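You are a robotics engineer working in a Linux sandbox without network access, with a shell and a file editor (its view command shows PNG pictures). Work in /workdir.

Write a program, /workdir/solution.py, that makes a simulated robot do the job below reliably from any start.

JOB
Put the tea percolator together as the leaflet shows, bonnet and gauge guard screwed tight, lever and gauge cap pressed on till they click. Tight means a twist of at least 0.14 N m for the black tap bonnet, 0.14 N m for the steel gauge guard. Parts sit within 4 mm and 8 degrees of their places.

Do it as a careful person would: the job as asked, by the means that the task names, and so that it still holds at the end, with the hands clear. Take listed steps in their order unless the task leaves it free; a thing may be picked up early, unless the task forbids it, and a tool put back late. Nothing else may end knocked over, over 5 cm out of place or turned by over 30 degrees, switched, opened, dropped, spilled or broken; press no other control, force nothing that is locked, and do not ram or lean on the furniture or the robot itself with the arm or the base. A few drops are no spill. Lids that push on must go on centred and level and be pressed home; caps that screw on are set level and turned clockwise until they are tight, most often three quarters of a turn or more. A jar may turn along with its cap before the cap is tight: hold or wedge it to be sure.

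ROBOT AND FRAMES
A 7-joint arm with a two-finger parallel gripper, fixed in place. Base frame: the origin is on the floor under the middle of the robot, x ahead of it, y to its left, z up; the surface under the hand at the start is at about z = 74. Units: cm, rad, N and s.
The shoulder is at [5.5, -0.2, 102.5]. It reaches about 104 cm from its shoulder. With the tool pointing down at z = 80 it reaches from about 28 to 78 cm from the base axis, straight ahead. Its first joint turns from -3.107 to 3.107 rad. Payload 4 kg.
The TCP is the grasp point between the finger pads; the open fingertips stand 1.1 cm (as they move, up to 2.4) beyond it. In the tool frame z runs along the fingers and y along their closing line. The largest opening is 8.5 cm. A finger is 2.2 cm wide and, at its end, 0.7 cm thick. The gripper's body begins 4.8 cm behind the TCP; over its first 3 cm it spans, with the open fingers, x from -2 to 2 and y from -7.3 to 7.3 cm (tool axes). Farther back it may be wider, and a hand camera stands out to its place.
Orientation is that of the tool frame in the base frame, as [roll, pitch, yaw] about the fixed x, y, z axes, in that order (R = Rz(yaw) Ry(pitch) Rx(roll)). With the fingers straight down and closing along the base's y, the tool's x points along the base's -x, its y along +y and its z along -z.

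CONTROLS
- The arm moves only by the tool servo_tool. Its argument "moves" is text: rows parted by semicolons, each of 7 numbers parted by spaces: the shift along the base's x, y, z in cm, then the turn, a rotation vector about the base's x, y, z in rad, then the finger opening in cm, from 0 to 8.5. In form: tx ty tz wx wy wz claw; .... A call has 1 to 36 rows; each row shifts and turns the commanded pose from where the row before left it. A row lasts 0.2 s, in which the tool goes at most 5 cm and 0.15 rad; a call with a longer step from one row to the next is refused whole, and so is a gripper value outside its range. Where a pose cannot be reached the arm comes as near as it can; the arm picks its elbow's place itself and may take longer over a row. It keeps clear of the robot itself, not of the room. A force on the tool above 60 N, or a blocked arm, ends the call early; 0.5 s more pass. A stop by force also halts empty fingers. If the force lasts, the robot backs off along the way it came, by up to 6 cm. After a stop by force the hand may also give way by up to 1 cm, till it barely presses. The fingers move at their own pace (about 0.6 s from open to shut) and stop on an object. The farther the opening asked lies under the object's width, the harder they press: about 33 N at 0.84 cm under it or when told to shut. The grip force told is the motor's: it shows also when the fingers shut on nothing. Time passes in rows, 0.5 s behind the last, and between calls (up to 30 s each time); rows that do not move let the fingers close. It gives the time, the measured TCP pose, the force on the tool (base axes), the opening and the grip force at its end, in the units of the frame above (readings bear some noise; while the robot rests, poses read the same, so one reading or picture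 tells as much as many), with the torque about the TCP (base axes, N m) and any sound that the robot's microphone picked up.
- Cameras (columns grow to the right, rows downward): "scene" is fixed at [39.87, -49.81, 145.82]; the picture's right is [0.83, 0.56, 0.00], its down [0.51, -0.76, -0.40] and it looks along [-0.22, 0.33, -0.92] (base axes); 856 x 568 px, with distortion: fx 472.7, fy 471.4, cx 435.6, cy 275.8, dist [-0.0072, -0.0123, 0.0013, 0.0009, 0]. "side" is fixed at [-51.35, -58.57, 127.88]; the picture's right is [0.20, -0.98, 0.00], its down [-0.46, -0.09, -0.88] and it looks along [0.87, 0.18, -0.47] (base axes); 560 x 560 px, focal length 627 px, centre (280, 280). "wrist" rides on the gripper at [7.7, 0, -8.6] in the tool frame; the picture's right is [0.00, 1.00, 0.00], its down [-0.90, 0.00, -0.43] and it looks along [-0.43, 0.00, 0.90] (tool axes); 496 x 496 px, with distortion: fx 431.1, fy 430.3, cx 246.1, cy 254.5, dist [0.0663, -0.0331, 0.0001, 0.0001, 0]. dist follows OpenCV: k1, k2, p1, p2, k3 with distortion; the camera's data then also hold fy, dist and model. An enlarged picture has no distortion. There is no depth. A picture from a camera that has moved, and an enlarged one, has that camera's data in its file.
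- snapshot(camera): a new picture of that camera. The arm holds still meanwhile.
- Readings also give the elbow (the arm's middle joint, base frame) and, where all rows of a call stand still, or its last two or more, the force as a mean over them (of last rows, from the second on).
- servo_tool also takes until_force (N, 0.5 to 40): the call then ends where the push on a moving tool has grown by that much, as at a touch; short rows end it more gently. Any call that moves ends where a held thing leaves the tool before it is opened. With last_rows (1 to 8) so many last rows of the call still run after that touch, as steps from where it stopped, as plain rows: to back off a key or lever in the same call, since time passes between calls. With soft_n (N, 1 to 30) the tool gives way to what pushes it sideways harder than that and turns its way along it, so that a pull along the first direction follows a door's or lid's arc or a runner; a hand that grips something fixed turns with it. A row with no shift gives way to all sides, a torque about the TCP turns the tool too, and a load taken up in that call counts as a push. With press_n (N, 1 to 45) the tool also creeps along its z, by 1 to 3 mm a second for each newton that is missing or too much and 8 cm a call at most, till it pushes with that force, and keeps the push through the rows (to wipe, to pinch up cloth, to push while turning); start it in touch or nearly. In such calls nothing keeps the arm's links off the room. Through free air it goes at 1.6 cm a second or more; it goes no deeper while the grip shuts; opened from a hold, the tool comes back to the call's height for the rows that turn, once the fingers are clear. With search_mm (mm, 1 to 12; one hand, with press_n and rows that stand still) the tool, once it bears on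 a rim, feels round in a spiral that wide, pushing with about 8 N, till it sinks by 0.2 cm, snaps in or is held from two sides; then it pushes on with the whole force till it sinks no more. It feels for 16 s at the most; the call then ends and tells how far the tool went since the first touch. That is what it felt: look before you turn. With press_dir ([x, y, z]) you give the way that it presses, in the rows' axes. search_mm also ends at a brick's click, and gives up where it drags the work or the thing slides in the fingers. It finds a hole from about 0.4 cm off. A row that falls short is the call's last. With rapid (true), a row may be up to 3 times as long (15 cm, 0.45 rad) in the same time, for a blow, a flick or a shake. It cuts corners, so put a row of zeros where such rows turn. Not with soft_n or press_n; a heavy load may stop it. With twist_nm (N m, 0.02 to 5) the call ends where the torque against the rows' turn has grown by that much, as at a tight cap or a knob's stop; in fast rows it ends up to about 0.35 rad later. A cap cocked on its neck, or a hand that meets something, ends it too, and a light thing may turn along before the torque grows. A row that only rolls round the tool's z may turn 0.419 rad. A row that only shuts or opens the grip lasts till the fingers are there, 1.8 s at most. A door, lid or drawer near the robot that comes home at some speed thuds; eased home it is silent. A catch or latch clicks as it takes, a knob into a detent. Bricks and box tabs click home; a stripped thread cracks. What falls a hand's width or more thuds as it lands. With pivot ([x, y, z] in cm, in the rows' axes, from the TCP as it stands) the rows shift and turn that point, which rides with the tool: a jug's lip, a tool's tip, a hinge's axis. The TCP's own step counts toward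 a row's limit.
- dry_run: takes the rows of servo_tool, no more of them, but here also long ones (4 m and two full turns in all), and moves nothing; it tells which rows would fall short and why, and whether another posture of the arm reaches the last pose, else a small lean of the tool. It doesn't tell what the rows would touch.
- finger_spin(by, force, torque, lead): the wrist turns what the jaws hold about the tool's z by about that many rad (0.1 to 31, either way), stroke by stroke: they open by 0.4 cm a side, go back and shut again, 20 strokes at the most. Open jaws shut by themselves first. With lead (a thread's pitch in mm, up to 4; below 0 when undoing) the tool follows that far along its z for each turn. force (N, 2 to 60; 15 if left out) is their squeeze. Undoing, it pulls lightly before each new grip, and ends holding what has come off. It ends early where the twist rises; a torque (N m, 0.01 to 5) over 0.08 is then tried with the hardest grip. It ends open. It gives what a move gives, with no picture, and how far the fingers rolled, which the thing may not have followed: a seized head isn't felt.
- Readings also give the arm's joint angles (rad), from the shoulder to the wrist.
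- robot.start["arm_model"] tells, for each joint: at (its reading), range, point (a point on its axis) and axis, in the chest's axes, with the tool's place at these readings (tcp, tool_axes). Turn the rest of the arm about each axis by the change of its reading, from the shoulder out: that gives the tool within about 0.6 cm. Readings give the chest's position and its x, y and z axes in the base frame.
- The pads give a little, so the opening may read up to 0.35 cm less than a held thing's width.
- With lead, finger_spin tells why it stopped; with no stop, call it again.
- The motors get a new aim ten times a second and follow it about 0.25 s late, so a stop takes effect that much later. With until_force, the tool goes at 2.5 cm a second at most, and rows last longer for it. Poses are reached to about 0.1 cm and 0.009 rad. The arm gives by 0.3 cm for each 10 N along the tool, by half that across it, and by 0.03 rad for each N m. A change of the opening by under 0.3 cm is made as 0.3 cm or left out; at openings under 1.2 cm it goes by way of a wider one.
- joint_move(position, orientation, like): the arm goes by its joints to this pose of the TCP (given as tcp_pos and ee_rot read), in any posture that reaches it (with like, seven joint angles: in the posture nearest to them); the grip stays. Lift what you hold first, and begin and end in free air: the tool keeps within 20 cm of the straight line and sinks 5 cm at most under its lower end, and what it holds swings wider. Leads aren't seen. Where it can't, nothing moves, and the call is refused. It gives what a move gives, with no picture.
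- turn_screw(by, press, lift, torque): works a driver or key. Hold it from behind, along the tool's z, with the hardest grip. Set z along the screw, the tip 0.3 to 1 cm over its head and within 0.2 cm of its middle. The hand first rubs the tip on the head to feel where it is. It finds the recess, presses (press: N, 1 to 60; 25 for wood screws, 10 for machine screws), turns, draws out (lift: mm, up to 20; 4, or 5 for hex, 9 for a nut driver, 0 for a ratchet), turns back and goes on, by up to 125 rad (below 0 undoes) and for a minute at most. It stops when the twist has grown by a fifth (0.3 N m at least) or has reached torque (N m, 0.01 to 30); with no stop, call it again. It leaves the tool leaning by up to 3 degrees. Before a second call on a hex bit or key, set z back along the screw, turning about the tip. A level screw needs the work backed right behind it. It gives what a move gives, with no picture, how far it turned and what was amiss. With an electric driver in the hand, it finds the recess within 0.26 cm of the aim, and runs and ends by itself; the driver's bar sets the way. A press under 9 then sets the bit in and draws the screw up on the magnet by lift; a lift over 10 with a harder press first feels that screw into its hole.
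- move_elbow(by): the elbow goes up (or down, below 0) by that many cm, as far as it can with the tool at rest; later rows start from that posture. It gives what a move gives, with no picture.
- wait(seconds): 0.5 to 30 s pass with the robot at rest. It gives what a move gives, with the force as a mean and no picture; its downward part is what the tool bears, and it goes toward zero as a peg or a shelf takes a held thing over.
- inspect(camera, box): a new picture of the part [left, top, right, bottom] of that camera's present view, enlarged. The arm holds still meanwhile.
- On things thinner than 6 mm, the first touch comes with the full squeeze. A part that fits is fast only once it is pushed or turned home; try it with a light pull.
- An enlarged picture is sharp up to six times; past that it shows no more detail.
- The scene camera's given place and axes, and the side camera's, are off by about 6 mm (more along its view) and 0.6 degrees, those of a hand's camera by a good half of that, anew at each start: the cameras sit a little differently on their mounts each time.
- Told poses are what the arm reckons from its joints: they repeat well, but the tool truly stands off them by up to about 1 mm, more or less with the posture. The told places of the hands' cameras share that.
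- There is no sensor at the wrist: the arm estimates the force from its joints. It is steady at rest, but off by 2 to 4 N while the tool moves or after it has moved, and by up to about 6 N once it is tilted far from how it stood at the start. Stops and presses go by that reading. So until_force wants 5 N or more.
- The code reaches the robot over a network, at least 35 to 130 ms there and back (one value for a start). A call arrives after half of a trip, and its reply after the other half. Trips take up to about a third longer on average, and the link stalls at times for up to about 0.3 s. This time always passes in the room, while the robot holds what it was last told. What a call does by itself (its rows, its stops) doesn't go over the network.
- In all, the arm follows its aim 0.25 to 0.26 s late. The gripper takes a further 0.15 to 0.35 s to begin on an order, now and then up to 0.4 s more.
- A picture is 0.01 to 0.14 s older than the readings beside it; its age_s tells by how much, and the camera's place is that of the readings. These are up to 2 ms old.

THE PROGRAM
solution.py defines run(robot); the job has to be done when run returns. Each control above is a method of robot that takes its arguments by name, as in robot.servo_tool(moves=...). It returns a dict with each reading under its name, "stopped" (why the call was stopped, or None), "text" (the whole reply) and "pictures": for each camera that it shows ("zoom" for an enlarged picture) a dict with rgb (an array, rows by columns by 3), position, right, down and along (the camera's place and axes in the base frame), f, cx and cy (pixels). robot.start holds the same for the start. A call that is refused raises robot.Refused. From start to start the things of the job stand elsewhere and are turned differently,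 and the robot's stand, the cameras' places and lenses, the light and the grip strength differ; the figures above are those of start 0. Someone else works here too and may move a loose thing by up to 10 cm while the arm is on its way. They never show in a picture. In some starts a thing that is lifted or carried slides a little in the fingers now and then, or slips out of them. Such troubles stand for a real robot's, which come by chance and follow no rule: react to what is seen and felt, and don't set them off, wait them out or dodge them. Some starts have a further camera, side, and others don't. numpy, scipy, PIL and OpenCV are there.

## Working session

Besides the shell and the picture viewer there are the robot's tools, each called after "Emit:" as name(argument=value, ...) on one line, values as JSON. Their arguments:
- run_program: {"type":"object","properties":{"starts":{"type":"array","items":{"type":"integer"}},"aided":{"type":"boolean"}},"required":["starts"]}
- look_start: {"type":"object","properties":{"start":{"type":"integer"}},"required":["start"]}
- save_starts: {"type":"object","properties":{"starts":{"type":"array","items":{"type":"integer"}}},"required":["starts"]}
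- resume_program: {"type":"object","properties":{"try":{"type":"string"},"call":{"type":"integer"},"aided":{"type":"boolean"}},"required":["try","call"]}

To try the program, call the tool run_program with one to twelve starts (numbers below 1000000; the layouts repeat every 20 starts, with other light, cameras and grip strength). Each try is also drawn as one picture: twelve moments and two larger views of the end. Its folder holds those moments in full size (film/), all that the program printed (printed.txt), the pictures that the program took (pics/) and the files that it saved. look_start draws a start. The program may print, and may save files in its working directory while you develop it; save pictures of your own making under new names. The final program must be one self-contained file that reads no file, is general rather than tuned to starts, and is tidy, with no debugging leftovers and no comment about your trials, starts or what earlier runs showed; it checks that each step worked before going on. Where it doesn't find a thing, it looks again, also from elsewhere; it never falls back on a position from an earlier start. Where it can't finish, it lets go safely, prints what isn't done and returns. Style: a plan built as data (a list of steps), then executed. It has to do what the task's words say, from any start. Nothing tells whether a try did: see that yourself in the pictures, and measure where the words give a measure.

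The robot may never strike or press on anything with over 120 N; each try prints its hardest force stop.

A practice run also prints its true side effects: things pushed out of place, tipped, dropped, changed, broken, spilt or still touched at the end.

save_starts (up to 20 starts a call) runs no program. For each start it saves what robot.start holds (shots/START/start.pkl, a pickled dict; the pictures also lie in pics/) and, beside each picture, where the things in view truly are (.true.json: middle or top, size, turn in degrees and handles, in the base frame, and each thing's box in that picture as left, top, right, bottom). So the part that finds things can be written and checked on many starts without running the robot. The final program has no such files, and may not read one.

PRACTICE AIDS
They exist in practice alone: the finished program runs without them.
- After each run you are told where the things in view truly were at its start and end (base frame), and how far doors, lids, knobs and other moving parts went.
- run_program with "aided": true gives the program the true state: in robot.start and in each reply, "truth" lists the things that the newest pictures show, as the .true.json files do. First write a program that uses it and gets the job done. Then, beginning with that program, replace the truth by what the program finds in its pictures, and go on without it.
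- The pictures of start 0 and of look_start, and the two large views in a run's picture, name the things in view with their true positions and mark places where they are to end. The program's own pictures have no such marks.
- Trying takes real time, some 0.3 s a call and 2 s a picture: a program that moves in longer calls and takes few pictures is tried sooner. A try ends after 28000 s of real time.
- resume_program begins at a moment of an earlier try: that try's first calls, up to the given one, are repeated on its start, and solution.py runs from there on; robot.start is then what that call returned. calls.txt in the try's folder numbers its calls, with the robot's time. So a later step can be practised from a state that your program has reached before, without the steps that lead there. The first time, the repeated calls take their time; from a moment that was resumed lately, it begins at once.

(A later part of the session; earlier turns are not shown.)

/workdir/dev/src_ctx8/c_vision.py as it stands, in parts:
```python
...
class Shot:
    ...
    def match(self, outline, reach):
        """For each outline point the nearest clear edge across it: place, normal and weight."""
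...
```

```bash
cd /workdir; cat > /tmp/short.sh <<'E'
#!/bin/bash
sed -E 's/^ +(#[0-9]+) ([a-z]+) ([0-9]+) (\{[^}]*\})? *(\[[^]]*\]).* F (\[[^]]*\]).* w ([-0-9.]+) .* q (\[[^]]*\]) t ([0-9.]+)(.*)/\1 \2 \3 \5 F\6 w\7 t\9/' $1
E
chmod +x /tmp/short.sh; /tmp/short.sh runs/045_start135/log.txt | sed -n '/^STEP drip pan 0/,/^STEP plunger 0/p' | grep -vE '^found' | cut -c1-230 | sed -n '18,100p'
```

```text
#42 servo 22 [ 22.88 -24.45 102.41] F[-0.5, 0.0, -0.2] w8.52 t65.5
#43 servo 2 [ 22.83 -24.45  95.26] F[-0.6, 0.3, -0.6] w8.52 t66.4
bias drip pan [-0.01  0.01  0.  ] [-0.01  0.01  0.  ] mean [ 23.006 -24.369  86.209] [ 23.006 -24.369  86.209] true [ 22.821 -24.221]
choose drip pan 0.0 [0.    3.938 2.96 ] 5.6 (44, 10) (45, 10) 1.092 0.706
#45 servo 2 [ 22.72 -24.37 102.44] F[-0.9, 0.3, -0.4] w8.52 t68.0
#46 servo 12 [ 14.77 -54.2  102.39] F[-0.8, -0.1, -0.9] w7.24 t71.0
neighbour drip pan 0.913 1.0 err [-0.    0.04 -0.  ] tilt 0
neighbour guard 0.678 1.0 err [ 0.03 -0.08 -0.  ] tilt 0
neighbour lever 0.799 1.0 err [-0.07 -0.12 -0.  ] tilt 0
neighbour bonnet 0.874 1.0 err [ 0.02 -0.02 -0.14] tilt 0
neighbour cap 0.719 1.0 err [-0.05  0.01  0.05] tilt 0
neighbour plunger 0.605 1.0 err [-0.01 -0.08 -0.  ] tilt 0
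neighbour valve cup 0.893 1.0 err [ 0.03 -0.01  0.  ] tilt 0
neighbour seal 0.816 1.0 err [-0.04 -0.01 -0.  ] tilt 0
neighbour tube 0.72 1.0 err [-0.1   0.03  0.  ] tilt 0
#48 servo 5 [ 14.73 -54.21  83.36] F[-0.3, 0.4, 0.3] w7.24 t73.1
examine drip pan [ 17.724 -51.716  74.38 ] [-0.022 -0.141 -0.02 ] 133.326 0.892 1 err [ 0.02 -0.02 -0.02] tilt 0
MOVED grey drip pan [17.7, -51.7, 75.4] -137.0 0 #49 -> [13.7, -55.2, 75.4] -139.0 0 #50
#50 servo 8 [ 14.73 -54.32  77.31] F[-1.4, -2.1, 1.1] w7.24 t76.5
#51 servo 2 [ 14.93 -54.41  77.35] F[-0.6, -1.6, 0.3] w7.24 t77.4
#52 servo 2 [ 14.8  -54.46  77.35] F[-0.4, -1.5, 0.2] w7.24 t78.4
#53 servo 2 [ 14.8  -54.45  77.34] F[-0.4, -1.4, 0.2] w7.24 t79.3
examine drip pan [ 17.489 -51.665  74.313] [-0.235  0.051 -0.067] 132.961 0.357 1 err [ 3.79  3.53 -0.09] tilt 0
#55 servo 5 [ 14.84 -54.42  77.36] F[-1.0, -1.5, 0.0] w5.64 t81.4
#56 servo 2 [ 14.88 -54.45  80.34] F[-0.6, -0.6, -1.3] w5.64 t83.2
#57 servo 7 [ 14.75 -54.36 104.94] F[-0.9, 0.3, -0.5] w5.64 t85.3
#58 servo 6 [ 13.7  -33.35 104.82] F[-1.0, -0.8, -0.9] w5.64 t87.1
#59 servo 6 [ 13.71 -33.38  84.52] F[-0.1, -0.7, -0.4] w5.64 t89.0
in hand drip pan [-0.041 -0.     0.151] -0.241 0.385 true offset [-5.246 -0.053 -0.888] 0 w 5.64 28.4
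MOVED brass plunger [10.3, -38.7, 77.2] -137.0 0 #60 -> [10.1, -39.0, 77.2] -137.0 9 #61
#61 servo 6 [ 13.69 -33.44  78.68] F[0.3, -0.6, 4.0] w5.6 t92.2
MOVED brass plunger [10.1, -39.0, 77.2] -137.0 9 #61 -> [10.2, -38.9, 77.2] -137.0 6 #62
#62 servo 10 [ 15.96 -31.23  78.69] F[-1.1, 0.3, 3.1] w5.6 t94.6
MOVED tea percolator [30.8, -32.1, 85.2] -136.0 0 #62 -> [33.4, -30.7, 85.2] -150.0 0 #63
#63 servo 3 [ 19.79 -27.51  78.64] F[-9.8, -5.7, 5.6] w5.6 t95.8
#64 servo 2 [ 20.08 -27.28  78.61] F[-10.6, -5.5, 6.9] w5.6 t96.7
#65 servo 2 [ 20.08 -27.28  78.6 ] F[-10.3, -5.5, 7.0] w5.6 t97.7
#66 servo 6 [ 20.11 -27.26  78.51] F[-1.5, -0.5, -1.0] w5.6 t98.8
touch drip pan [-0.074 -0.157  1.498] 0.8
in hand drip pan [-0.298  0.     0.397] -7.415 0.229 true offset [-5.059 -0.029 -1.97 ] 28 w 5.6 28.1
#68 servo 9 [ 20.06 -27.45  78.13] F[-2.6, -1.6, 8.6] w5.6 t101.4
#69 servo 1 [ 20.06 -27.35  78.14] F[-1.8, -1.2, 4.4] w5.6 t102.1
NUDGED drip pan [-0.088 -0.259  1.152] 0.8
#70 servo 4 [ 20.05 -27.34  78.15] F[-1.0, -0.4, -0.9] w6.6 t104.3
#71 servo 1 [ 20.11 -27.28  79.41] F[-0.2, -0.7, -0.9] w6.6 t105.1
#72 servo 2 [ 14.82 -32.54  81.37] F[-0.8, -0.5, -0.7] w6.6 t106.0
examine drip pan [ 22.979 -24.637  74.798] [-0.027 -0.268 -0.002] 134.183 0.572 1 err [4.28 4.06 0.8 ] tilt 0
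STEP valve cup 0 real 137.736
#74 servo 6 [ 14.86 -32.37 102.18] F[-0.8, -0.2, -1.2] w6.6 t107.9
#75 servo 13 [ 27.49 -23.19 106.67] F[-0.7, -0.2, -0.7] w8.52 t111.1
#76 servo 1 [ 27.49 -23.18 106.66] F[-0.6, -0.1, -0.7] w8.52 t111.9
#81 servo 3 [ 19.48 -29.14 106.71] F[-0.2, 0.8, -1.4] w8.52 t113.8
#86 servo 12 [ 23.11 -24.37 102.11] F[-0.5, -0.4, 0.8] w8.52 t117.4
#87 servo 2 [ 23.16 -24.33  94.94] F[-0.8, 0.5, -0.4] w8.52 t118.3
#89 servo 2 [ 23.24 -24.21 102.2 ] F[-1.0, -0.2, -0.7] w8.52 t119.4
#90 servo 22 [ 23.02 -24.43 102.18] F[-1.3, -0.5, 0.2] w8.52 t124.4
#91 servo 2 [ 23.01 -24.47  94.92] F[-0.5, -0.5, -0.6] w8.52 t125.4
bias valve cup [ 0.388  0.185 -0.005] [ 0.388  0.185 -0.005] mean [ 22.92  -25.078  86.209] [ 22.92  -25.078  86.209] true [ 28.592 -20.993]
TROUBLE its place is not seen clearly # 92
#93 servo 4 [ 23.   -24.46  94.95] F[-0.6, -0.2, -0.5] w8.52 t126.8
#94 servo 4 [ 23.   -24.46  94.95] F[-0.6, -0.2, -0.5] w8.52 t128.2
#95 servo 1 [ 22.98 -24.33  98.75] F[-0.3, -0.3, -0.5] w8.52 t128.9
STEP valve cup 1 real 149.739
#97 servo 1 [ 22.96 -24.26 102.17] F[-1.1, 0.3, -0.6] w8.52 t129.9
#98 servo 15 [ 28.53 -29.23 108.76] F[-0.9, 1.3, -1.5] w8.52 t133.4
body 0.726 0.821 0.302 0.814 [ 36.927 -36.584  74.002] 118.106
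#100 servo 16 [ 28.53 -20.82 102.23] F[-0.3, 0.0, -1.1] w8.52 t137.6
#101 servo 8 [ 28.57 -20.82  94.94] F[-1.8, 0.9, -0.3] w8.52 t141.0
#103 servo 2 [ 28.54 -20.74 102.24] F[-0.6, -0.5, 0.2] w8.52 t142.1
#104 servo 22 [ 28.54 -20.76 102.21] F[-1.8, -1.0, -0.6] w8.52 t147.1
JUMP [ 28.564 -20.927 102.4  ] [ 28.54 -20.76 102.21] [-1.957  0.346 -1.538  1.88   0.365  1.272  0.796]
#105 servo 3 [ 28.54 -20.52 110.23] F[-0.8, 0.8, -1.2] w8.52 t148.3
#106 jump 0 [ 28.54 -20.96 110.41] F[-0.7, 0.1, -1.3] w8.52 t153.4
#107 servo 16 [ 28.53 -20.86  95.2 ] F[0.0, -0.1, 0.7] w8.52 t160.0
bias valve cup [0.006 0.02  0.   ] [0.006 0.02  0.   ] mean [ 28.492 -20.942  86.202] [ 28.492 -20.942  86.202] true [ 28.517 -20.851]
choose valve cup 0.0 [0.    0.    4.585] 1.94 (-60, 0) (-45, 0) 1.193 0.255
#109 servo 2 [ 28.5  -20.87 102.45] F[-1.5, 0.2, -1.0] w8.52 t167.5
#110 servo 13 [ 28.16 -56.16 102.36] F[-0.7, -0.2, 0.5] w3.52 t170.7
neighbour guard 0.715 1.0 err [-0.07 -0.07  0.  ] tilt 0
neighbour lever 0.724 1.0 err [-0.15 -0.11 -0.  ] tilt 0
neighbour bonnet 0.858 1.0 err [ 0.   -0.05 -0.14] tilt 0
neighbour valve cup 0.725 1.0 err [ 0.01 -0.06  0.  ] tilt 0
#112 servo 19 [ 28.17 -56.14  84.32] F[-1.2, -0.3, -0.2] w3.52 t178.7
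```

View /workdir/runs/045_start135/film.png

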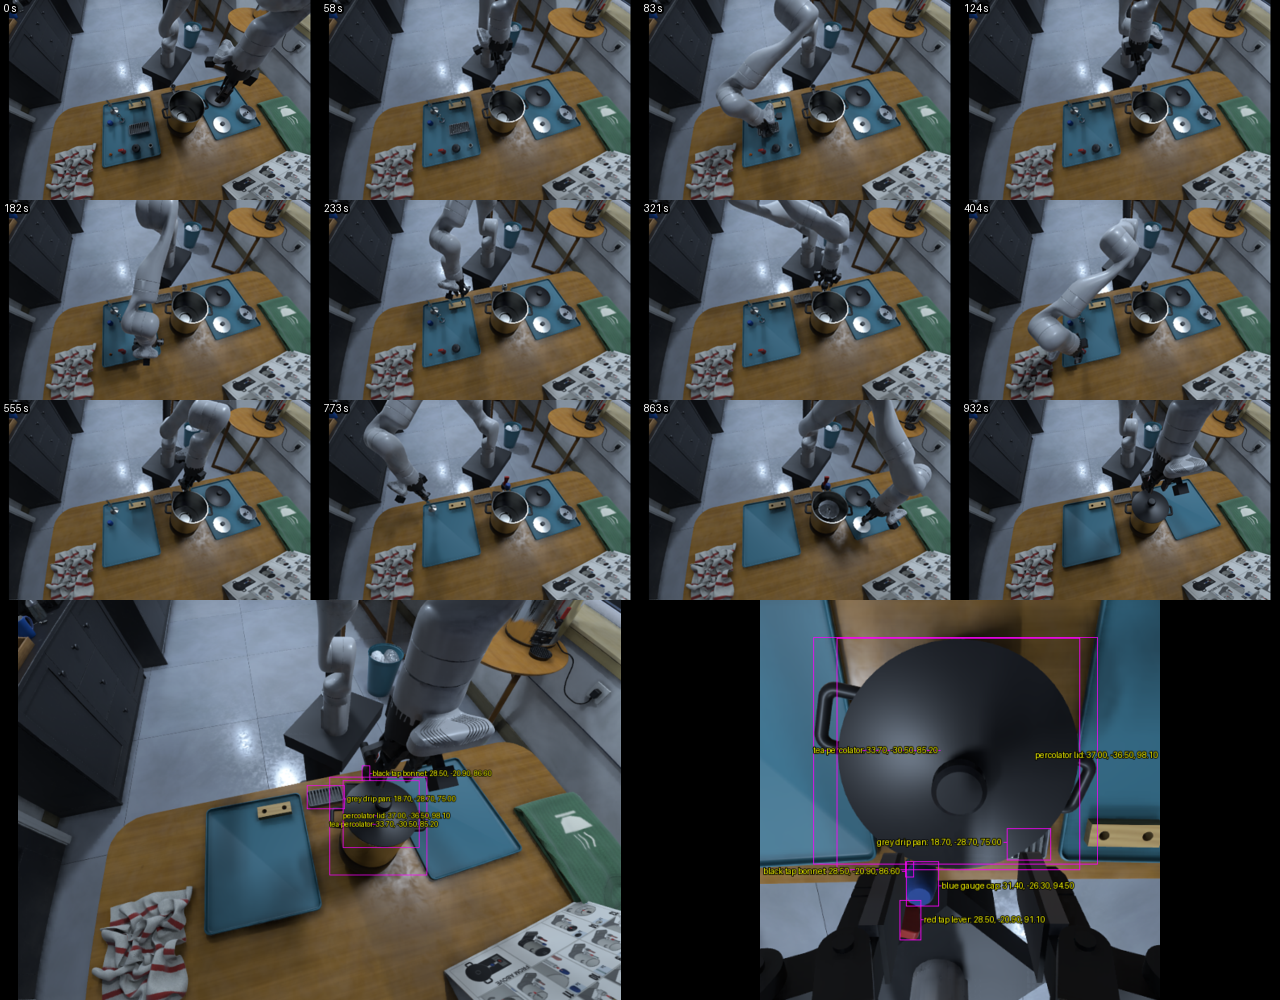

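```bash
cd /workdir/runs/045_start135; ls o0[4-7]*; python3 - <<'E'
import cv2,glob,numpy as np
fs=sorted(glob.glob('o0[4-7]*'))+sorted(glob.glob('../045_start211/o0[4-7]*'))[:4]
ims=[cv2.resize(cv2.imread(f),(400,400)) for f in fs]
while len(ims)%4: ims.append(ims[0]*0)
print(fs)
cv2.imwrite('/tmp/m.png',np.vstack([np.hstack(ims[i:i+4]) for i in range(0,len(ims),4)]))
E
```

```text
o049_drip_pan.jpg
o054_drip_pan.jpg
o060_held.jpg
o067_held.jpg
o073_drip_pan.jpg
['o049_drip_pan.jpg', 'o054_drip_pan.jpg', 'o060_held.jpg', 'o067_held.jpg', 'o073_drip_pan.jpg', '../045_start211/o049_drip_pan.jpg', '../045_start211/o052_drip_pan.jpg', '../045_start211/o058_held.jpg', '../045_start211/o066_drip_pan.jpg']
```

View /tmp/m.png

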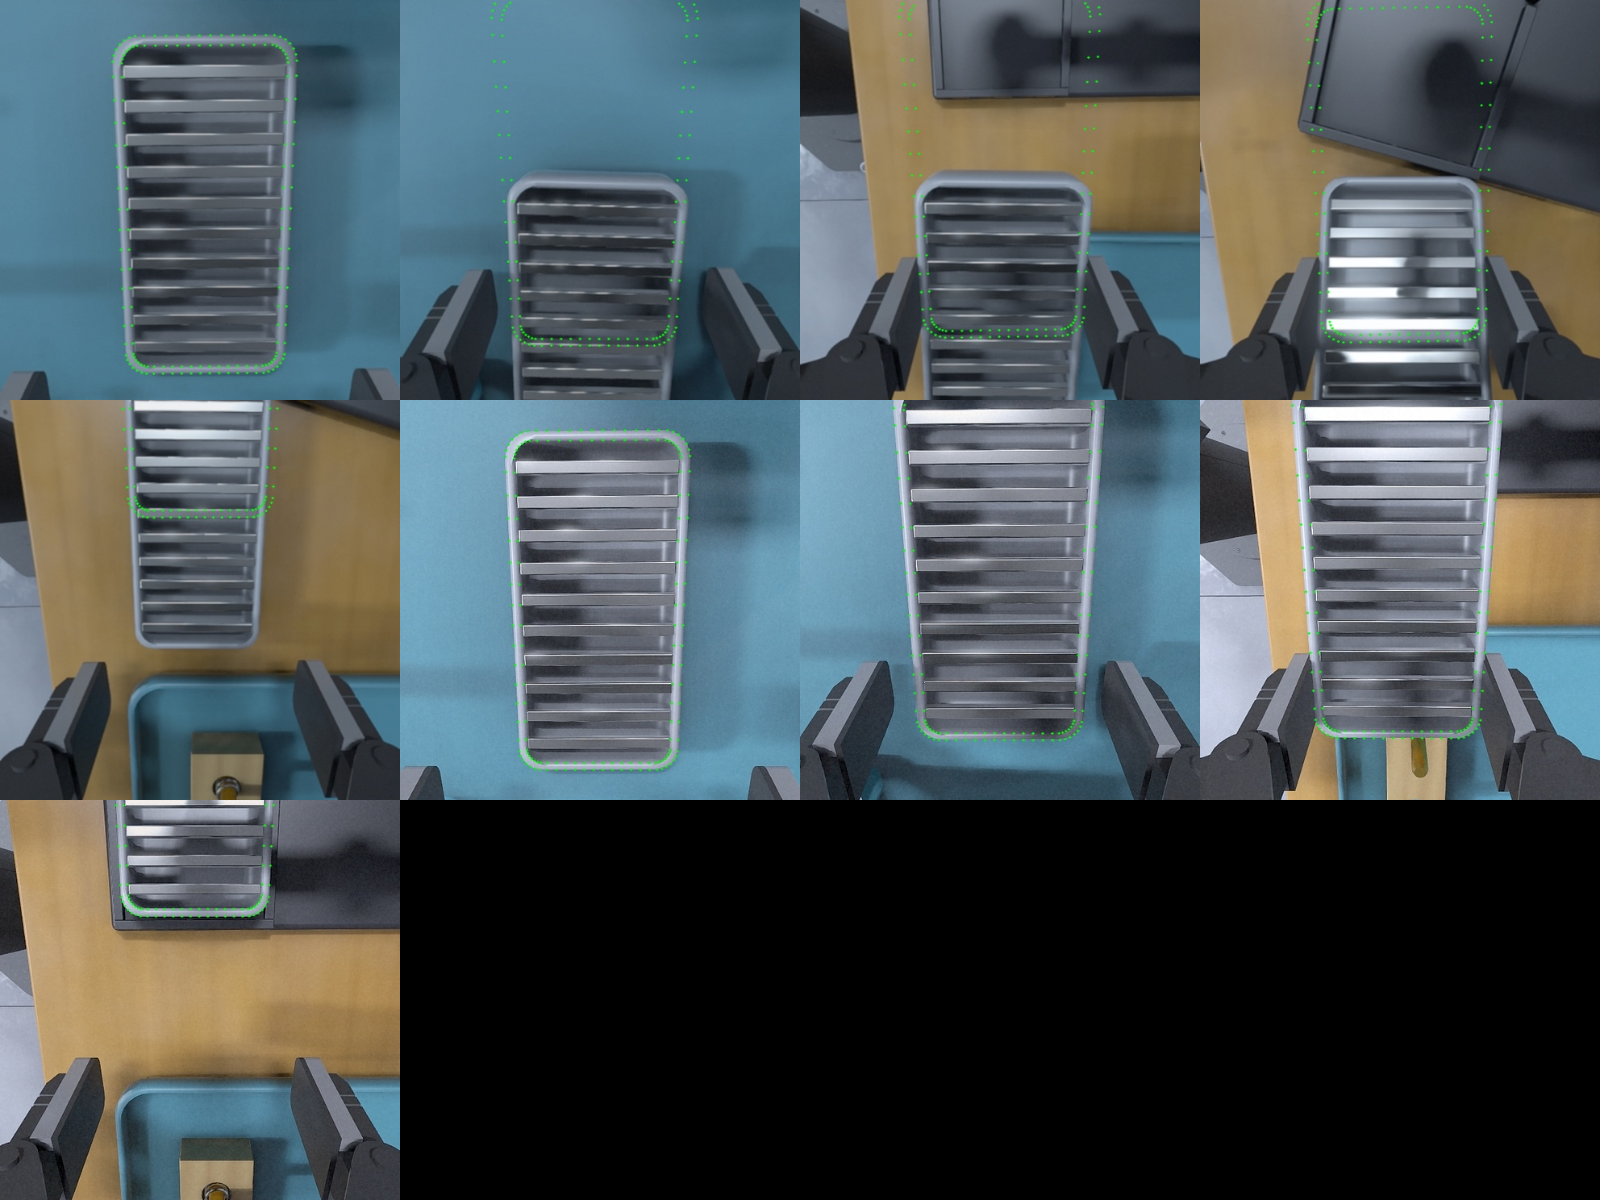

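```bash
cd /workdir; cat > /tmp/stats.py <<'E'
import re,glob,numpy as np,collections,sys
np.set_printoptions(precision=2,suppress=True,linewidth=200)
D=collections.defaultdict(list)
runs=sorted(f for f in glob.glob('runs/0*/log.txt') if int(f[5:8])>=int(sys.argv[1]))
print(len(runs))
for f in runs:
    stage=None; first=None
    for l in open(f):
        if l.startswith('choose'): stage=0
        m=re.match(r'examine ([a-z ]+?) \[.*\] \[.*?\] [-\d.]+ ([\d.]+) 1 (?:err \[(.*?)\] tilt (\d+)|None)',l)
        if m:
            part,share=m[1],float(m[2]); err=np.linalg.norm(np.array(m[3].split(),float)[:2]) if m[3] else 0
            k=['first','second','release'][min(stage or 0,2)]
            if k=='first': first=share
            D[part,k].append((share,err,first,f[5:-8])); stage=(stage or 0)+1
        m=re.match(r'in hand ([a-z ]+?) \[(.*?)\] [-\d.]+ ([\d.]+) true offset (?:\[(.*?)\]|None)',l)
        if m:
            err=np.linalg.norm(np.array(m[4].split(),float)[:2]) if m[4] else 0
            D[m[1],'hand'].append((float(m[3]),err,first,f[5:-8]))
for part in 'drip pan,valve cup,plunger,bonnet,lever,seal,guard,tube,cap,stem,basket,cover,lid'.split(','):
    for k in 'first','second','hand','release':
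        v=D[part,k]; good=np.array([x[0] for x in v if x[1]<.8]); ratio=np.array([x[0]/max(x[2],.01) for x in v if x[1]<.8])
        bad=sorted([round(x[0],2) for x in v if x[1]>=.8],reverse=True)
        print(f'{part:10}{k:8}n{len(good):4}',np.sort(good)[:4],'med %.2f'%np.median(good),'ratio',np.sort(ratio)[:3],'BAD',bad[:6])
E
python3 /tmp/stats.py 34
```

```text
56
drip pan  first   n  56 [0.7  0.73 0.75 0.75] med 0.92 ratio [1. 1. 1.] BAD [0.41, 0.1]
drip pan  second  n  54 [0.68 0.69 0.69 0.69] med 0.85 ratio [0.83 0.83 0.83] BAD [0.36, 0.28, 0.16]
drip pan  hand    n  58 [0.35 0.35 0.36 0.41] med 0.85 ratio [0.38 0.38 0.39] BAD [0.39, 0.23]
drip pan  release n  49 [0.64 0.68 0.72 0.73] med 0.89 ratio [0.8  0.82 0.83] BAD [0.57]
valve cup first   n  60 [0.57 0.64 0.69 0.79] med 0.93 ratio [1. 1. 1.] BAD [0.32]
valve cup second  n  53 [0.89 0.89 0.89 0.9 ] med 0.94 ratio [0.98 0.98 0.99] BAD [0.17]
valve cup hand    n  43 [0.27 0.3  0.33 0.33] med 0.39 ratio [0.34 0.35 0.35] BAD []
valve cup release n  40 [0.69 0.79 0.8  0.8 ] med 0.87 ratio [0.78 0.83 0.84] BAD []
plunger   first   n  46 [0.55 0.56 0.56 0.56] med 0.61 ratio [1. 1. 1.] BAD []
plunger   second  n  46 [0.56 0.56 0.57 0.57] med 0.60 ratio [0.89 0.91 0.91] BAD []
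plunger   hand    n  40 [0.49 0.52 0.56 0.56] med 0.62 ratio [0.87 0.88 0.89] BAD []
plunger   release n  40 [0.66 0.66 0.66 0.66] med 0.71 ratio [0.98 1.05 1.06] BAD []
bonnet    first   n  49 [0.64 0.65 0.67 0.68] med 0.83 ratio [1. 1. 1.] BAD [0.33]
bonnet    second  n  47 [0.74 0.74 0.74 0.74] med 0.78 ratio [0.88 0.89 0.89] BAD [0.08, 0.08]
bonnet    hand    n  42 [0.61 0.67 0.67 0.68] med 0.75 ratio [0.73 0.78 0.82] BAD []
bonnet    release n  39 [0.56 0.6  0.62 0.64] med 0.71 ratio [0.68 0.73 0.75] BAD []
lever     first   n  51 [0.41 0.41 0.42 0.43] med 0.53 ratio [1. 1. 1.] BAD []
lever     second  n  51 [0.44 0.44 0.48 0.49] med 0.57 ratio [0.87 0.89 0.91] BAD []
lever     hand    n  87 [0.49 0.5  0.5  0.51] med 0.66 ratio [0.94 0.95 0.98] BAD []
lever     release n  39 [0.35 0.41 0.41 0.42] med 0.47 ratio [0.72 0.76 0.78] BAD []
seal      first   n  53 [0.6  0.74 0.79 0.79] med 0.84 ratio [1. 1. 1.] BAD [0.28]
seal      second  n  51 [0.77 0.78 0.78 0.78] med 0.82 ratio [0.9  0.91 0.91] BAD [0.07]
seal      hand    n  45 [0.05 0.11 0.23 0.41] med 0.61 ratio [0.06 0.14 0.27] BAD []
seal      release n  38 [0.57 0.57 0.57 0.58] med 0.65 ratio [0.67 0.69 0.69] BAD []
guard     first   n  45 [0.67 0.68 0.68 0.69] med 0.78 ratio [1. 1. 1.] BAD []
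guard     second  n  45 [0.76 0.77 0.77 0.78] med 0.80 ratio [0.98 0.98 0.98] BAD []
guard     hand    n  45 [0.43 0.5  0.52 0.55] med 0.74 ratio [0.64 0.73 0.73] BAD []
guard     release n  37 [0.47 0.56 0.64 0.67] med 0.74 ratio [0.66 0.72 0.88] BAD []
tube      first   n  44 [0.44 0.63 0.66 0.66] med 0.71 ratio [1. 1. 1.] BAD [0.27, 0.24, 0.18]
tube      second  n  44 [0.39 0.64 0.68 0.69] med 0.73 ratio [0.89 0.93 0.95] BAD []
tube      hand    n  37 [0.42 0.45 0.56 0.6 ] med 0.73 ratio [0.78 0.86 0.87] BAD []
tube      release n  36 [0.67 0.71 0.75 0.75] med 0.78 ratio [0.99 1.04 1.04] BAD []
cap       first   n  45 [0.62 0.68 0.69 0.69] med 0.77 ratio [1. 1. 1.] BAD []
cap       second  n  45 [0.71 0.71 0.72 0.73] med 0.76 ratio [0.93 0.94 0.94] BAD []
cap       hand    n  37 [0.55 0.58 0.61 0.63] med 0.69 ratio [0.73 0.79 0.81] BAD []
cap       release n  36 [0.52 0.63 0.65 0.66] med 0.72 ratio [0.72 0.85 0.85] BAD []
stem      first   n  44 [0.63 0.64 0.65 0.67] med 0.74 ratio [1. 1. 1.] BAD []
stem      second  n  43 [0.71 0.72 0.72 0.72] med 0.78 ratio [1.   1.01 1.01] BAD []
stem      hand    n  37 [0.51 0.69 0.69 0.69] med 0.78 ratio [0.68 0.86 0.89] BAD []
stem      release n  36 [0.62 0.63 0.64 0.64] med 0.74 ratio [0.91 0.92 0.95] BAD []
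basket    first   n  40 [0.33 0.34 0.36 0.37] med 0.67 ratio [1. 1. 1.] BAD [0.37, 0.35, 0.28, 0.15]
basket    second  n  35 [0.72 0.74 0.74 0.74] med 0.79 ratio [1.02 1.02 1.03] BAD []
basket    hand    n  34 [0.72 0.74 0.74 0.75] med 0.79 ratio [0.99 1.   1.02] BAD []
basket    release n  34 [0.51 0.52 0.56 0.57] med 0.73 ratio [0.71 0.78 0.81] BAD []
cover     first   n  36 [0.61 0.62 0.63 0.63] med 0.70 ratio [1. 1. 1.] BAD [0.69, 0.22]
cover     second  n  35 [0.59 0.63 0.63 0.64] med 0.67 ratio [0.85 0.87 0.87] BAD [0.16, 0.14]
cover     hand    n  35 [0.56 0.57 0.57 0.59] med 0.64 ratio [0.77 0.81 0.82] BAD []
cover     release n  34 [0.56 0.6  0.61 0.61] med 0.68 ratio [0.8  0.83 0.85] BAD []
lid       first   n  34 [0.76 0.77 0.79 0.8 ] med 0.83 ratio [1. 1. 1.] BAD []
lid       second  n  34 [0.73 0.74 0.77 0.77] med 0.83 ratio [0.91 0.92 0.92] BAD []
lid       hand    n  35 [0.67 0.7  0.7  0.7 ] med 0.76 ratio [0.8  0.81 0.82] BAD []
lid       release n  34 [0.71 0.71 0.72 0.72] med 0.78 ratio [0.84 0.85 0.87] BAD []
```

```bash
cd /workdir; /tmp/short.sh runs/045_start214/log.txt | sed -n '/^STEP basket 0/,/^STEP basket 3/p' | grep -vE '^neighbour' | cut -c1-250 | sed -n '10,125p'
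```

```text
#415 servo 5 [52.58 34.12 85.41] F[0.7, -1.4, -0.9] w3.45 t730.6
examine basket [52.517 34.316 74.388] [ 0.031  0.147 -0.012] -0.0 0.65 1 err [ 0.02 -0.08 -0.01] tilt 0
#417 servo 8 [52.54 34.24 78.68] F[-0.9, -1.6, -1.3] w3.45 t734.2
#418 servo 2 [52.53 34.26 78.79] F[-0.7, -1.4, -1.2] w3.45 t735.3
examine basket [52.536 34.363 74.213] [ 0.02   0.047 -0.175] -0.0 0.793 1 err [ 0.04 -0.04 -0.19] tilt 0
#420 servo 5 [52.53 34.26 78.79] F[-1.0, -1.6, -1.3] w1.68 t737.7
#421 servo 2 [52.49 34.34 81.75] F[-0.3, -1.2, -2.5] w1.68 t739.5
#422 servo 6 [ 52.47  34.26 104.3 ] F[-1.2, 0.0, -1.3] w1.68 t741.5
MOVED steel basket cover [54.3, 19.7, 75.7] -149.0 0 #422 -> [54.2, 20.5, 75.7] -150.0 0 #423
#423 servo 12 [ 51.98   4.79 104.32] F[-2.3, -2.1, -2.3] w0.92 t744.0
TROUBLE the arm is stopped on its way # 423
#424 servo 4 [ 51.99   4.81 104.33] F[-2.1, -2.4, -2.1] w0.92 t745.5
#425 servo 4 [ 51.99   4.81 104.33] F[-2.4, -2.6, -2.0] w3.4 t747.3
#426 servo 2 [ 51.99   4.78 108.41] F[-2.2, -1.8, -2.0] w3.4 t748.3
STEP basket 1 real 541.685
#428 servo 5 [ 39.61  -0.73 108.58] F[-0.8, 0.1, -1.0] w8.51 t750.7
body 0.764 0.598 0.373 0.83 [49.48  -0.817 73.998] 179.777
#430 servo 14 [ 52.51  34.33 102.28] F[-1.5, -1.2, -2.3] w8.51 t754.6
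#431 servo 16 [52.55 34.28 87.24] F[-2.7, -0.8, -0.1] w8.51 t761.3
#433 servo 4 [ 52.5   34.22 102.28] F[0.3, -1.8, -0.9] w8.51 t763.0
#434 servo 15 [ 52.55  34.22 102.21] F[-0.1, 0.1, -2.5] w8.51 t766.7
#435 servo 16 [52.62 34.23 87.21] F[-0.7, -0.8, -0.6] w8.51 t773.4
#437 servo 4 [ 52.66  34.2  102.24] F[-0.7, -0.9, -0.5] w8.51 t775.0
#438 servo 29 [ 52.68  34.21 102.25] F[-3.7, -0.8, -1.0] w8.51 t781.4
#439 servo 16 [52.7  34.17 87.18] F[-2.2, -0.6, -0.7] w8.51 t788.1
close basket False [(0.09, 0)] [51.694 34.21  77.228] err [-4.11 24.11  0.33] tilt 169
#441 servo 4 [ 52.87  34.07 102.25] F[-1.9, -1.3, -1.9] w8.51 t790.2
#442 servo 18 [ 46.56  27.59 106.54] F[-1.0, -1.4, -1.3] w8.51 t794.5
#443 servo 1 [ 46.58  27.61 106.54] F[-1.3, -0.9, -0.3] w8.51 t795.3
#448 servo 3 [ 37.45  21.33 106.49] F[-1.3, -0.1, -1.7] w8.51 t797.4
#449 servo 1 [ 37.5   21.38 106.49] F[-0.8, 0.0, -1.1] w8.51 t798.2
wide basket True [(0.56, [56.0, 9.2, 76.2]), (0.55, [56.0, 9.2, 76.2]), (0.31, [55.4, 10.7, 75.2]), (0.0, [54.9, 17.1, 75.2])] [55.8, 10.1, 76.9]
#454 servo 8 [ 56.26   8.96 102.27] F[-0.9, -2.7, -0.8] w4.0 t802.5
#455 servo 7 [56.23  9.03 96.1 ] F[-2.8, -2.4, -1.1] w4.0 t805.5
#457 servo 2 [ 56.38   8.84 102.32] F[-0.4, -0.3, -1.9] w4.0 t807.2
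#458 servo 15 [ 56.25   9.04 102.19] F[-0.1, -0.3, -1.0] w4.0 t810.9
#459 servo 4 [56.26  9.06 99.07] F[-2.7, -1.7, -1.5] w4.0 t812.7
#461 servo 1 [ 56.51   8.95 102.32] F[-1.6, -2.6, -0.5] w4.0 t814.4
#462 servo 29 [ 56.22   8.92 102.28] F[-1.3, -1.0, -1.1] w4.0 t821.0
#463 servo 6 [56.19  8.94 96.58] F[-1.0, -2.7, -0.5] w4.0 t824.0
close basket True [(0.5, 2), (0.45, 1)] [55.853  9.706 76.623] err [ 0.05 -0.39 -0.28] tilt 169
#465 servo 2 [ 56.34   8.69 102.35] F[-1.5, -2.4, -3.1] w4.0 t826.5
#466 servo 4 [ 49.6   -1.08 103.67] F[-0.2, -1.3, -1.2] w8.51 t828.4
#467 servo 1 [ 49.6   -1.07 103.65] F[0.0, -1.4, -1.4] w8.51 t829.2
guide stem [49.501 -0.675 81.978] [ 0.046  0.166 -0.008] 0.613
#469 servo 22 [ 49.64  -1.07 103.67] F[-0.2, -1.1, -1.7] w8.51 t834.6
#470 servo 1 [ 49.64  -1.07 103.67] F[0.0, -1.1, -1.8] w8.51 t835.4
guide stem [49.605 -0.782 81.982] [ 0.151  0.059 -0.004] 0.684
bias basket [-0.053  0.053 -0.002] [-0.053  0.053 -0.002] mean [49.553 -0.728 81.98 ] [49.553 -0.728 81.98 ] true [49.471 -0.7  ]
choose basket 0.356 [0.305 0.082 4.607] 1.8 (15, -17) (0, -17) 1.197 0.787
#472 servo 12 [ 56.29   9.56 102.15] F[0.2, -1.9, -3.1] w3.36 t843.6
#474 servo 17 [56.33  9.53 85.36] F[-0.4, -1.4, -2.5] w3.36 t851.1
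#475 servo 1 [56.17  9.77 85.66] F[-1.4, -1.8, -1.2] w3.36 t851.9
examine basket [55.691  9.586 74.624] [-0.162 -0.12   0.   ] -0.0 0.41 1 err [-0.11 -0.51 -0.28] tilt 169
#477 servo 8 [56.08  9.69 81.77] F[-3.5, -2.0, 0.7] w3.36 t854.8
TROUBLE the fingers meet something # 477
#478 servo 4 [56.1   9.71 81.78] F[-3.2, -1.6, -0.1] w3.36 t856.2
#479 servo 4 [56.1   9.71 81.78] F[-3.3, -1.8, -0.1] w3.36 t857.6
#480 servo 2 [56.09  9.79 85.69] F[-0.8, -1.6, -2.7] w3.36 t858.6
STEP basket 2 real 598.552
#482 servo 5 [ 56.08   9.8  102.34] F[-1.0, -2.0, -1.0] w3.36 t860.5
#483 servo 8 [ 39.48  -0.74 108.6 ] F[-2.0, 1.4, -0.7] w8.51 t862.7
body 0.716 0.603 0.372 0.874 [49.464 -0.833 73.995] 179.57
#485 servo 7 [ 55.75   9.7  102.29] F[-1.9, -1.2, -1.5] w4.07 t865.5
#486 servo 7 [55.72  9.62 96.04] F[-1.6, -1.5, -1.5] w4.07 t868.7
#488 servo 2 [ 55.74   9.68 102.42] F[0.1, 0.0, -0.6] w4.07 t870.5
#489 servo 15 [ 55.72   9.63 102.38] F[-2.0, -2.4, -2.3] w4.07 t874.1
#490 servo 4 [55.74  9.71 98.52] F[-1.1, -0.9, -0.2] w4.07 t876.2
#492 servo 1 [ 55.82   9.77 102.41] F[-0.5, -0.7, -0.7] w4.07 t877.6
#493 servo 29 [ 55.77   9.85 102.33] F[-1.4, -1.5, -1.4] w4.07 t884.0
#494 servo 6 [55.73  9.83 96.99] F[-1.1, -2.9, -1.7] w4.07 t886.7
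close basket False [(0.42, 1)] [55.946  9.78  76.513] err [ 0.05 -0.32 -0.39] tilt 169
#496 servo 2 [ 55.79  10.01 102.4 ] F[0.5, -0.8, -2.0] w4.07 t888.4
#497 servo 21 [ 46.42  28.02 106.55] F[-1.1, -0.1, -1.1] w8.51 t893.2
#498 servo 1 [ 46.41  28.03 106.59] F[-1.1, 0.1, -1.3] w8.51 t894.0
#503 servo 3 [ 37.24  21.73 106.55] F[-2.5, 0.0, -1.8] w8.51 t896.3
wide basket True [(0.51, [56.2, 9.0, 75.8]), (0.5, [56.1, 9.0, 75.8]), (0.33, [55.5, 10.5, 75.2]), (0.0, [54.1, 20.6, 74.9])] [55.9, 10.1, 76.9]
#508 servo 8 [ 56.28   9.26 102.3 ] F[-1.2, 0.0, -1.5] w4.05 t901.3
#509 servo 7 [56.29  9.23 96.23] F[1.1, -1.3, -1.8] w4.05 t904.4
#511 servo 2 [ 56.3    9.52 102.38] F[-0.2, -1.1, -0.9] w4.05 t906.2
#512 servo 15 [ 56.39   9.3  102.36] F[-0.3, -1.9, -1.8] w4.05 t909.9
#513 servo 4 [56.39  9.32 99.21] F[-0.4, 0.0, -1.6] w4.05 t911.7
#515 servo 1 [ 56.51   9.66 102.33] F[-1.9, -0.6, -2.2] w4.05 t913.2
#516 servo 29 [ 56.25   9.31 102.33] F[0.5, -0.6, -2.0] w4.05 t919.6
#517 servo 7 [56.22  9.38 96.22] F[0.0, -0.3, 1.0] w4.05 t922.7
close basket True [(0.45, 1), (0.43, 1), (0.43, 1)] [55.926  9.828 76.232] err [ 0.03 -0.27 -0.67] tilt 169
#519 servo 2 [ 56.21   9.76 102.39] F[1.5, -2.6, -2.9] w4.05 t926.0
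#520 servo 15 [ 55.49  10.94 102.34] F[-1.0, -1.9, -1.2] w4.05 t929.7
#521 servo 7 [55.45 10.89 95.66] F[-0.8, 0.5, -2.1] w4.05 t932.9
#523 servo 2 [ 55.4   11.27 102.32] F[-2.0, -0.2, -2.0] w4.05 t934.5
#524 servo 15 [ 55.45  10.89 102.3 ] F[-0.6, -0.4, -1.1] w4.05 t938.2
#525 servo 6 [55.46 10.94 96.64] F[-0.4, 0.5, -0.7] w4.05 t941.0
#526 servo 1 [55.51 10.57 96.78] F[-1.2, -1.3, -1.3] w4.05 t941.8
#528 servo 2 [ 55.48  10.54 102.44] F[-0.7, -2.9, -1.5] w4.05 t943.5
#529 servo 29 [ 55.5   10.57 102.45] F[-0.7, -1.6, -0.5] w4.05 t950.0
#530 servo 6 [55.51 10.61 97.25] F[-1.8, -2.0, -1.2] w4.05 t952.6
close basket True [(0.49, 1), (0.48, 1), (0.46, 2)] [55.873  9.609 76.817] err [-0.03 -0.49 -0.08] tilt 169
#532 servo 2 [ 55.56  10.66 102.53] F[-0.3, -0.6, -1.9] w4.05 t955.6
#533 servo 5 [ 49.51  -0.83 103.86] F[1.5, -0.9, -1.0] w8.49 t957.2
guide stem [49.525 -0.703 81.98 ] [ 0.087  0.154 -0.003] 0.648
#535 servo 22 [ 49.45  -0.81 103.82] F[-1.8, -1.3, -2.5] w8.49 t962.5
guide stem [49.61  -0.788 81.976] [ 0.171  0.069 -0.008] 0.731
bias basket [-0.042  0.043  0.002] [-0.042  0.043  0.002] mean [49.567 -0.746 81.978] [49.567 -0.746 81.978] true [49.51 -0.7 ]
choose basket 0.503 [0.    0.606 4.63 ] 1.8 (90, -24) (0, -24) 0.454 0.788
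#537 servo 5 [ 55.89  10.24 102.41] F[-1.1, -3.3, -2.5] w3.45 t970.2
#539 servo 17 [55.87 10.22 85.76] F[-1.0, -1.7, -1.7] w3.45 t977.5
examine basket [55.913  9.605 74.808] [ 0.04  -0.004 -0.009] 0.0 0.364 1 err [ 0.01 -0.5  -0.09] tilt 169
#541 servo 8 [56.01 10.26 81.51] F[-2.1, -2.3, -1.9] w3.45 t980.6
TROUBLE the fingers meet something # 541
#542 servo 4 [56.03 10.26 81.52] F[-1.5, -2.2, -2.6] w3.45 t982.0
#543 servo 4 [56.03 10.26 81.52] F[-1.6, -2.1, -2.7] w3.45 t983.5
#544 servo 2 [55.99 10.2  85.57] F[-0.8, -2.2, -1.1] w3.45 t984.5
STEP basket 3 real 655.775
```

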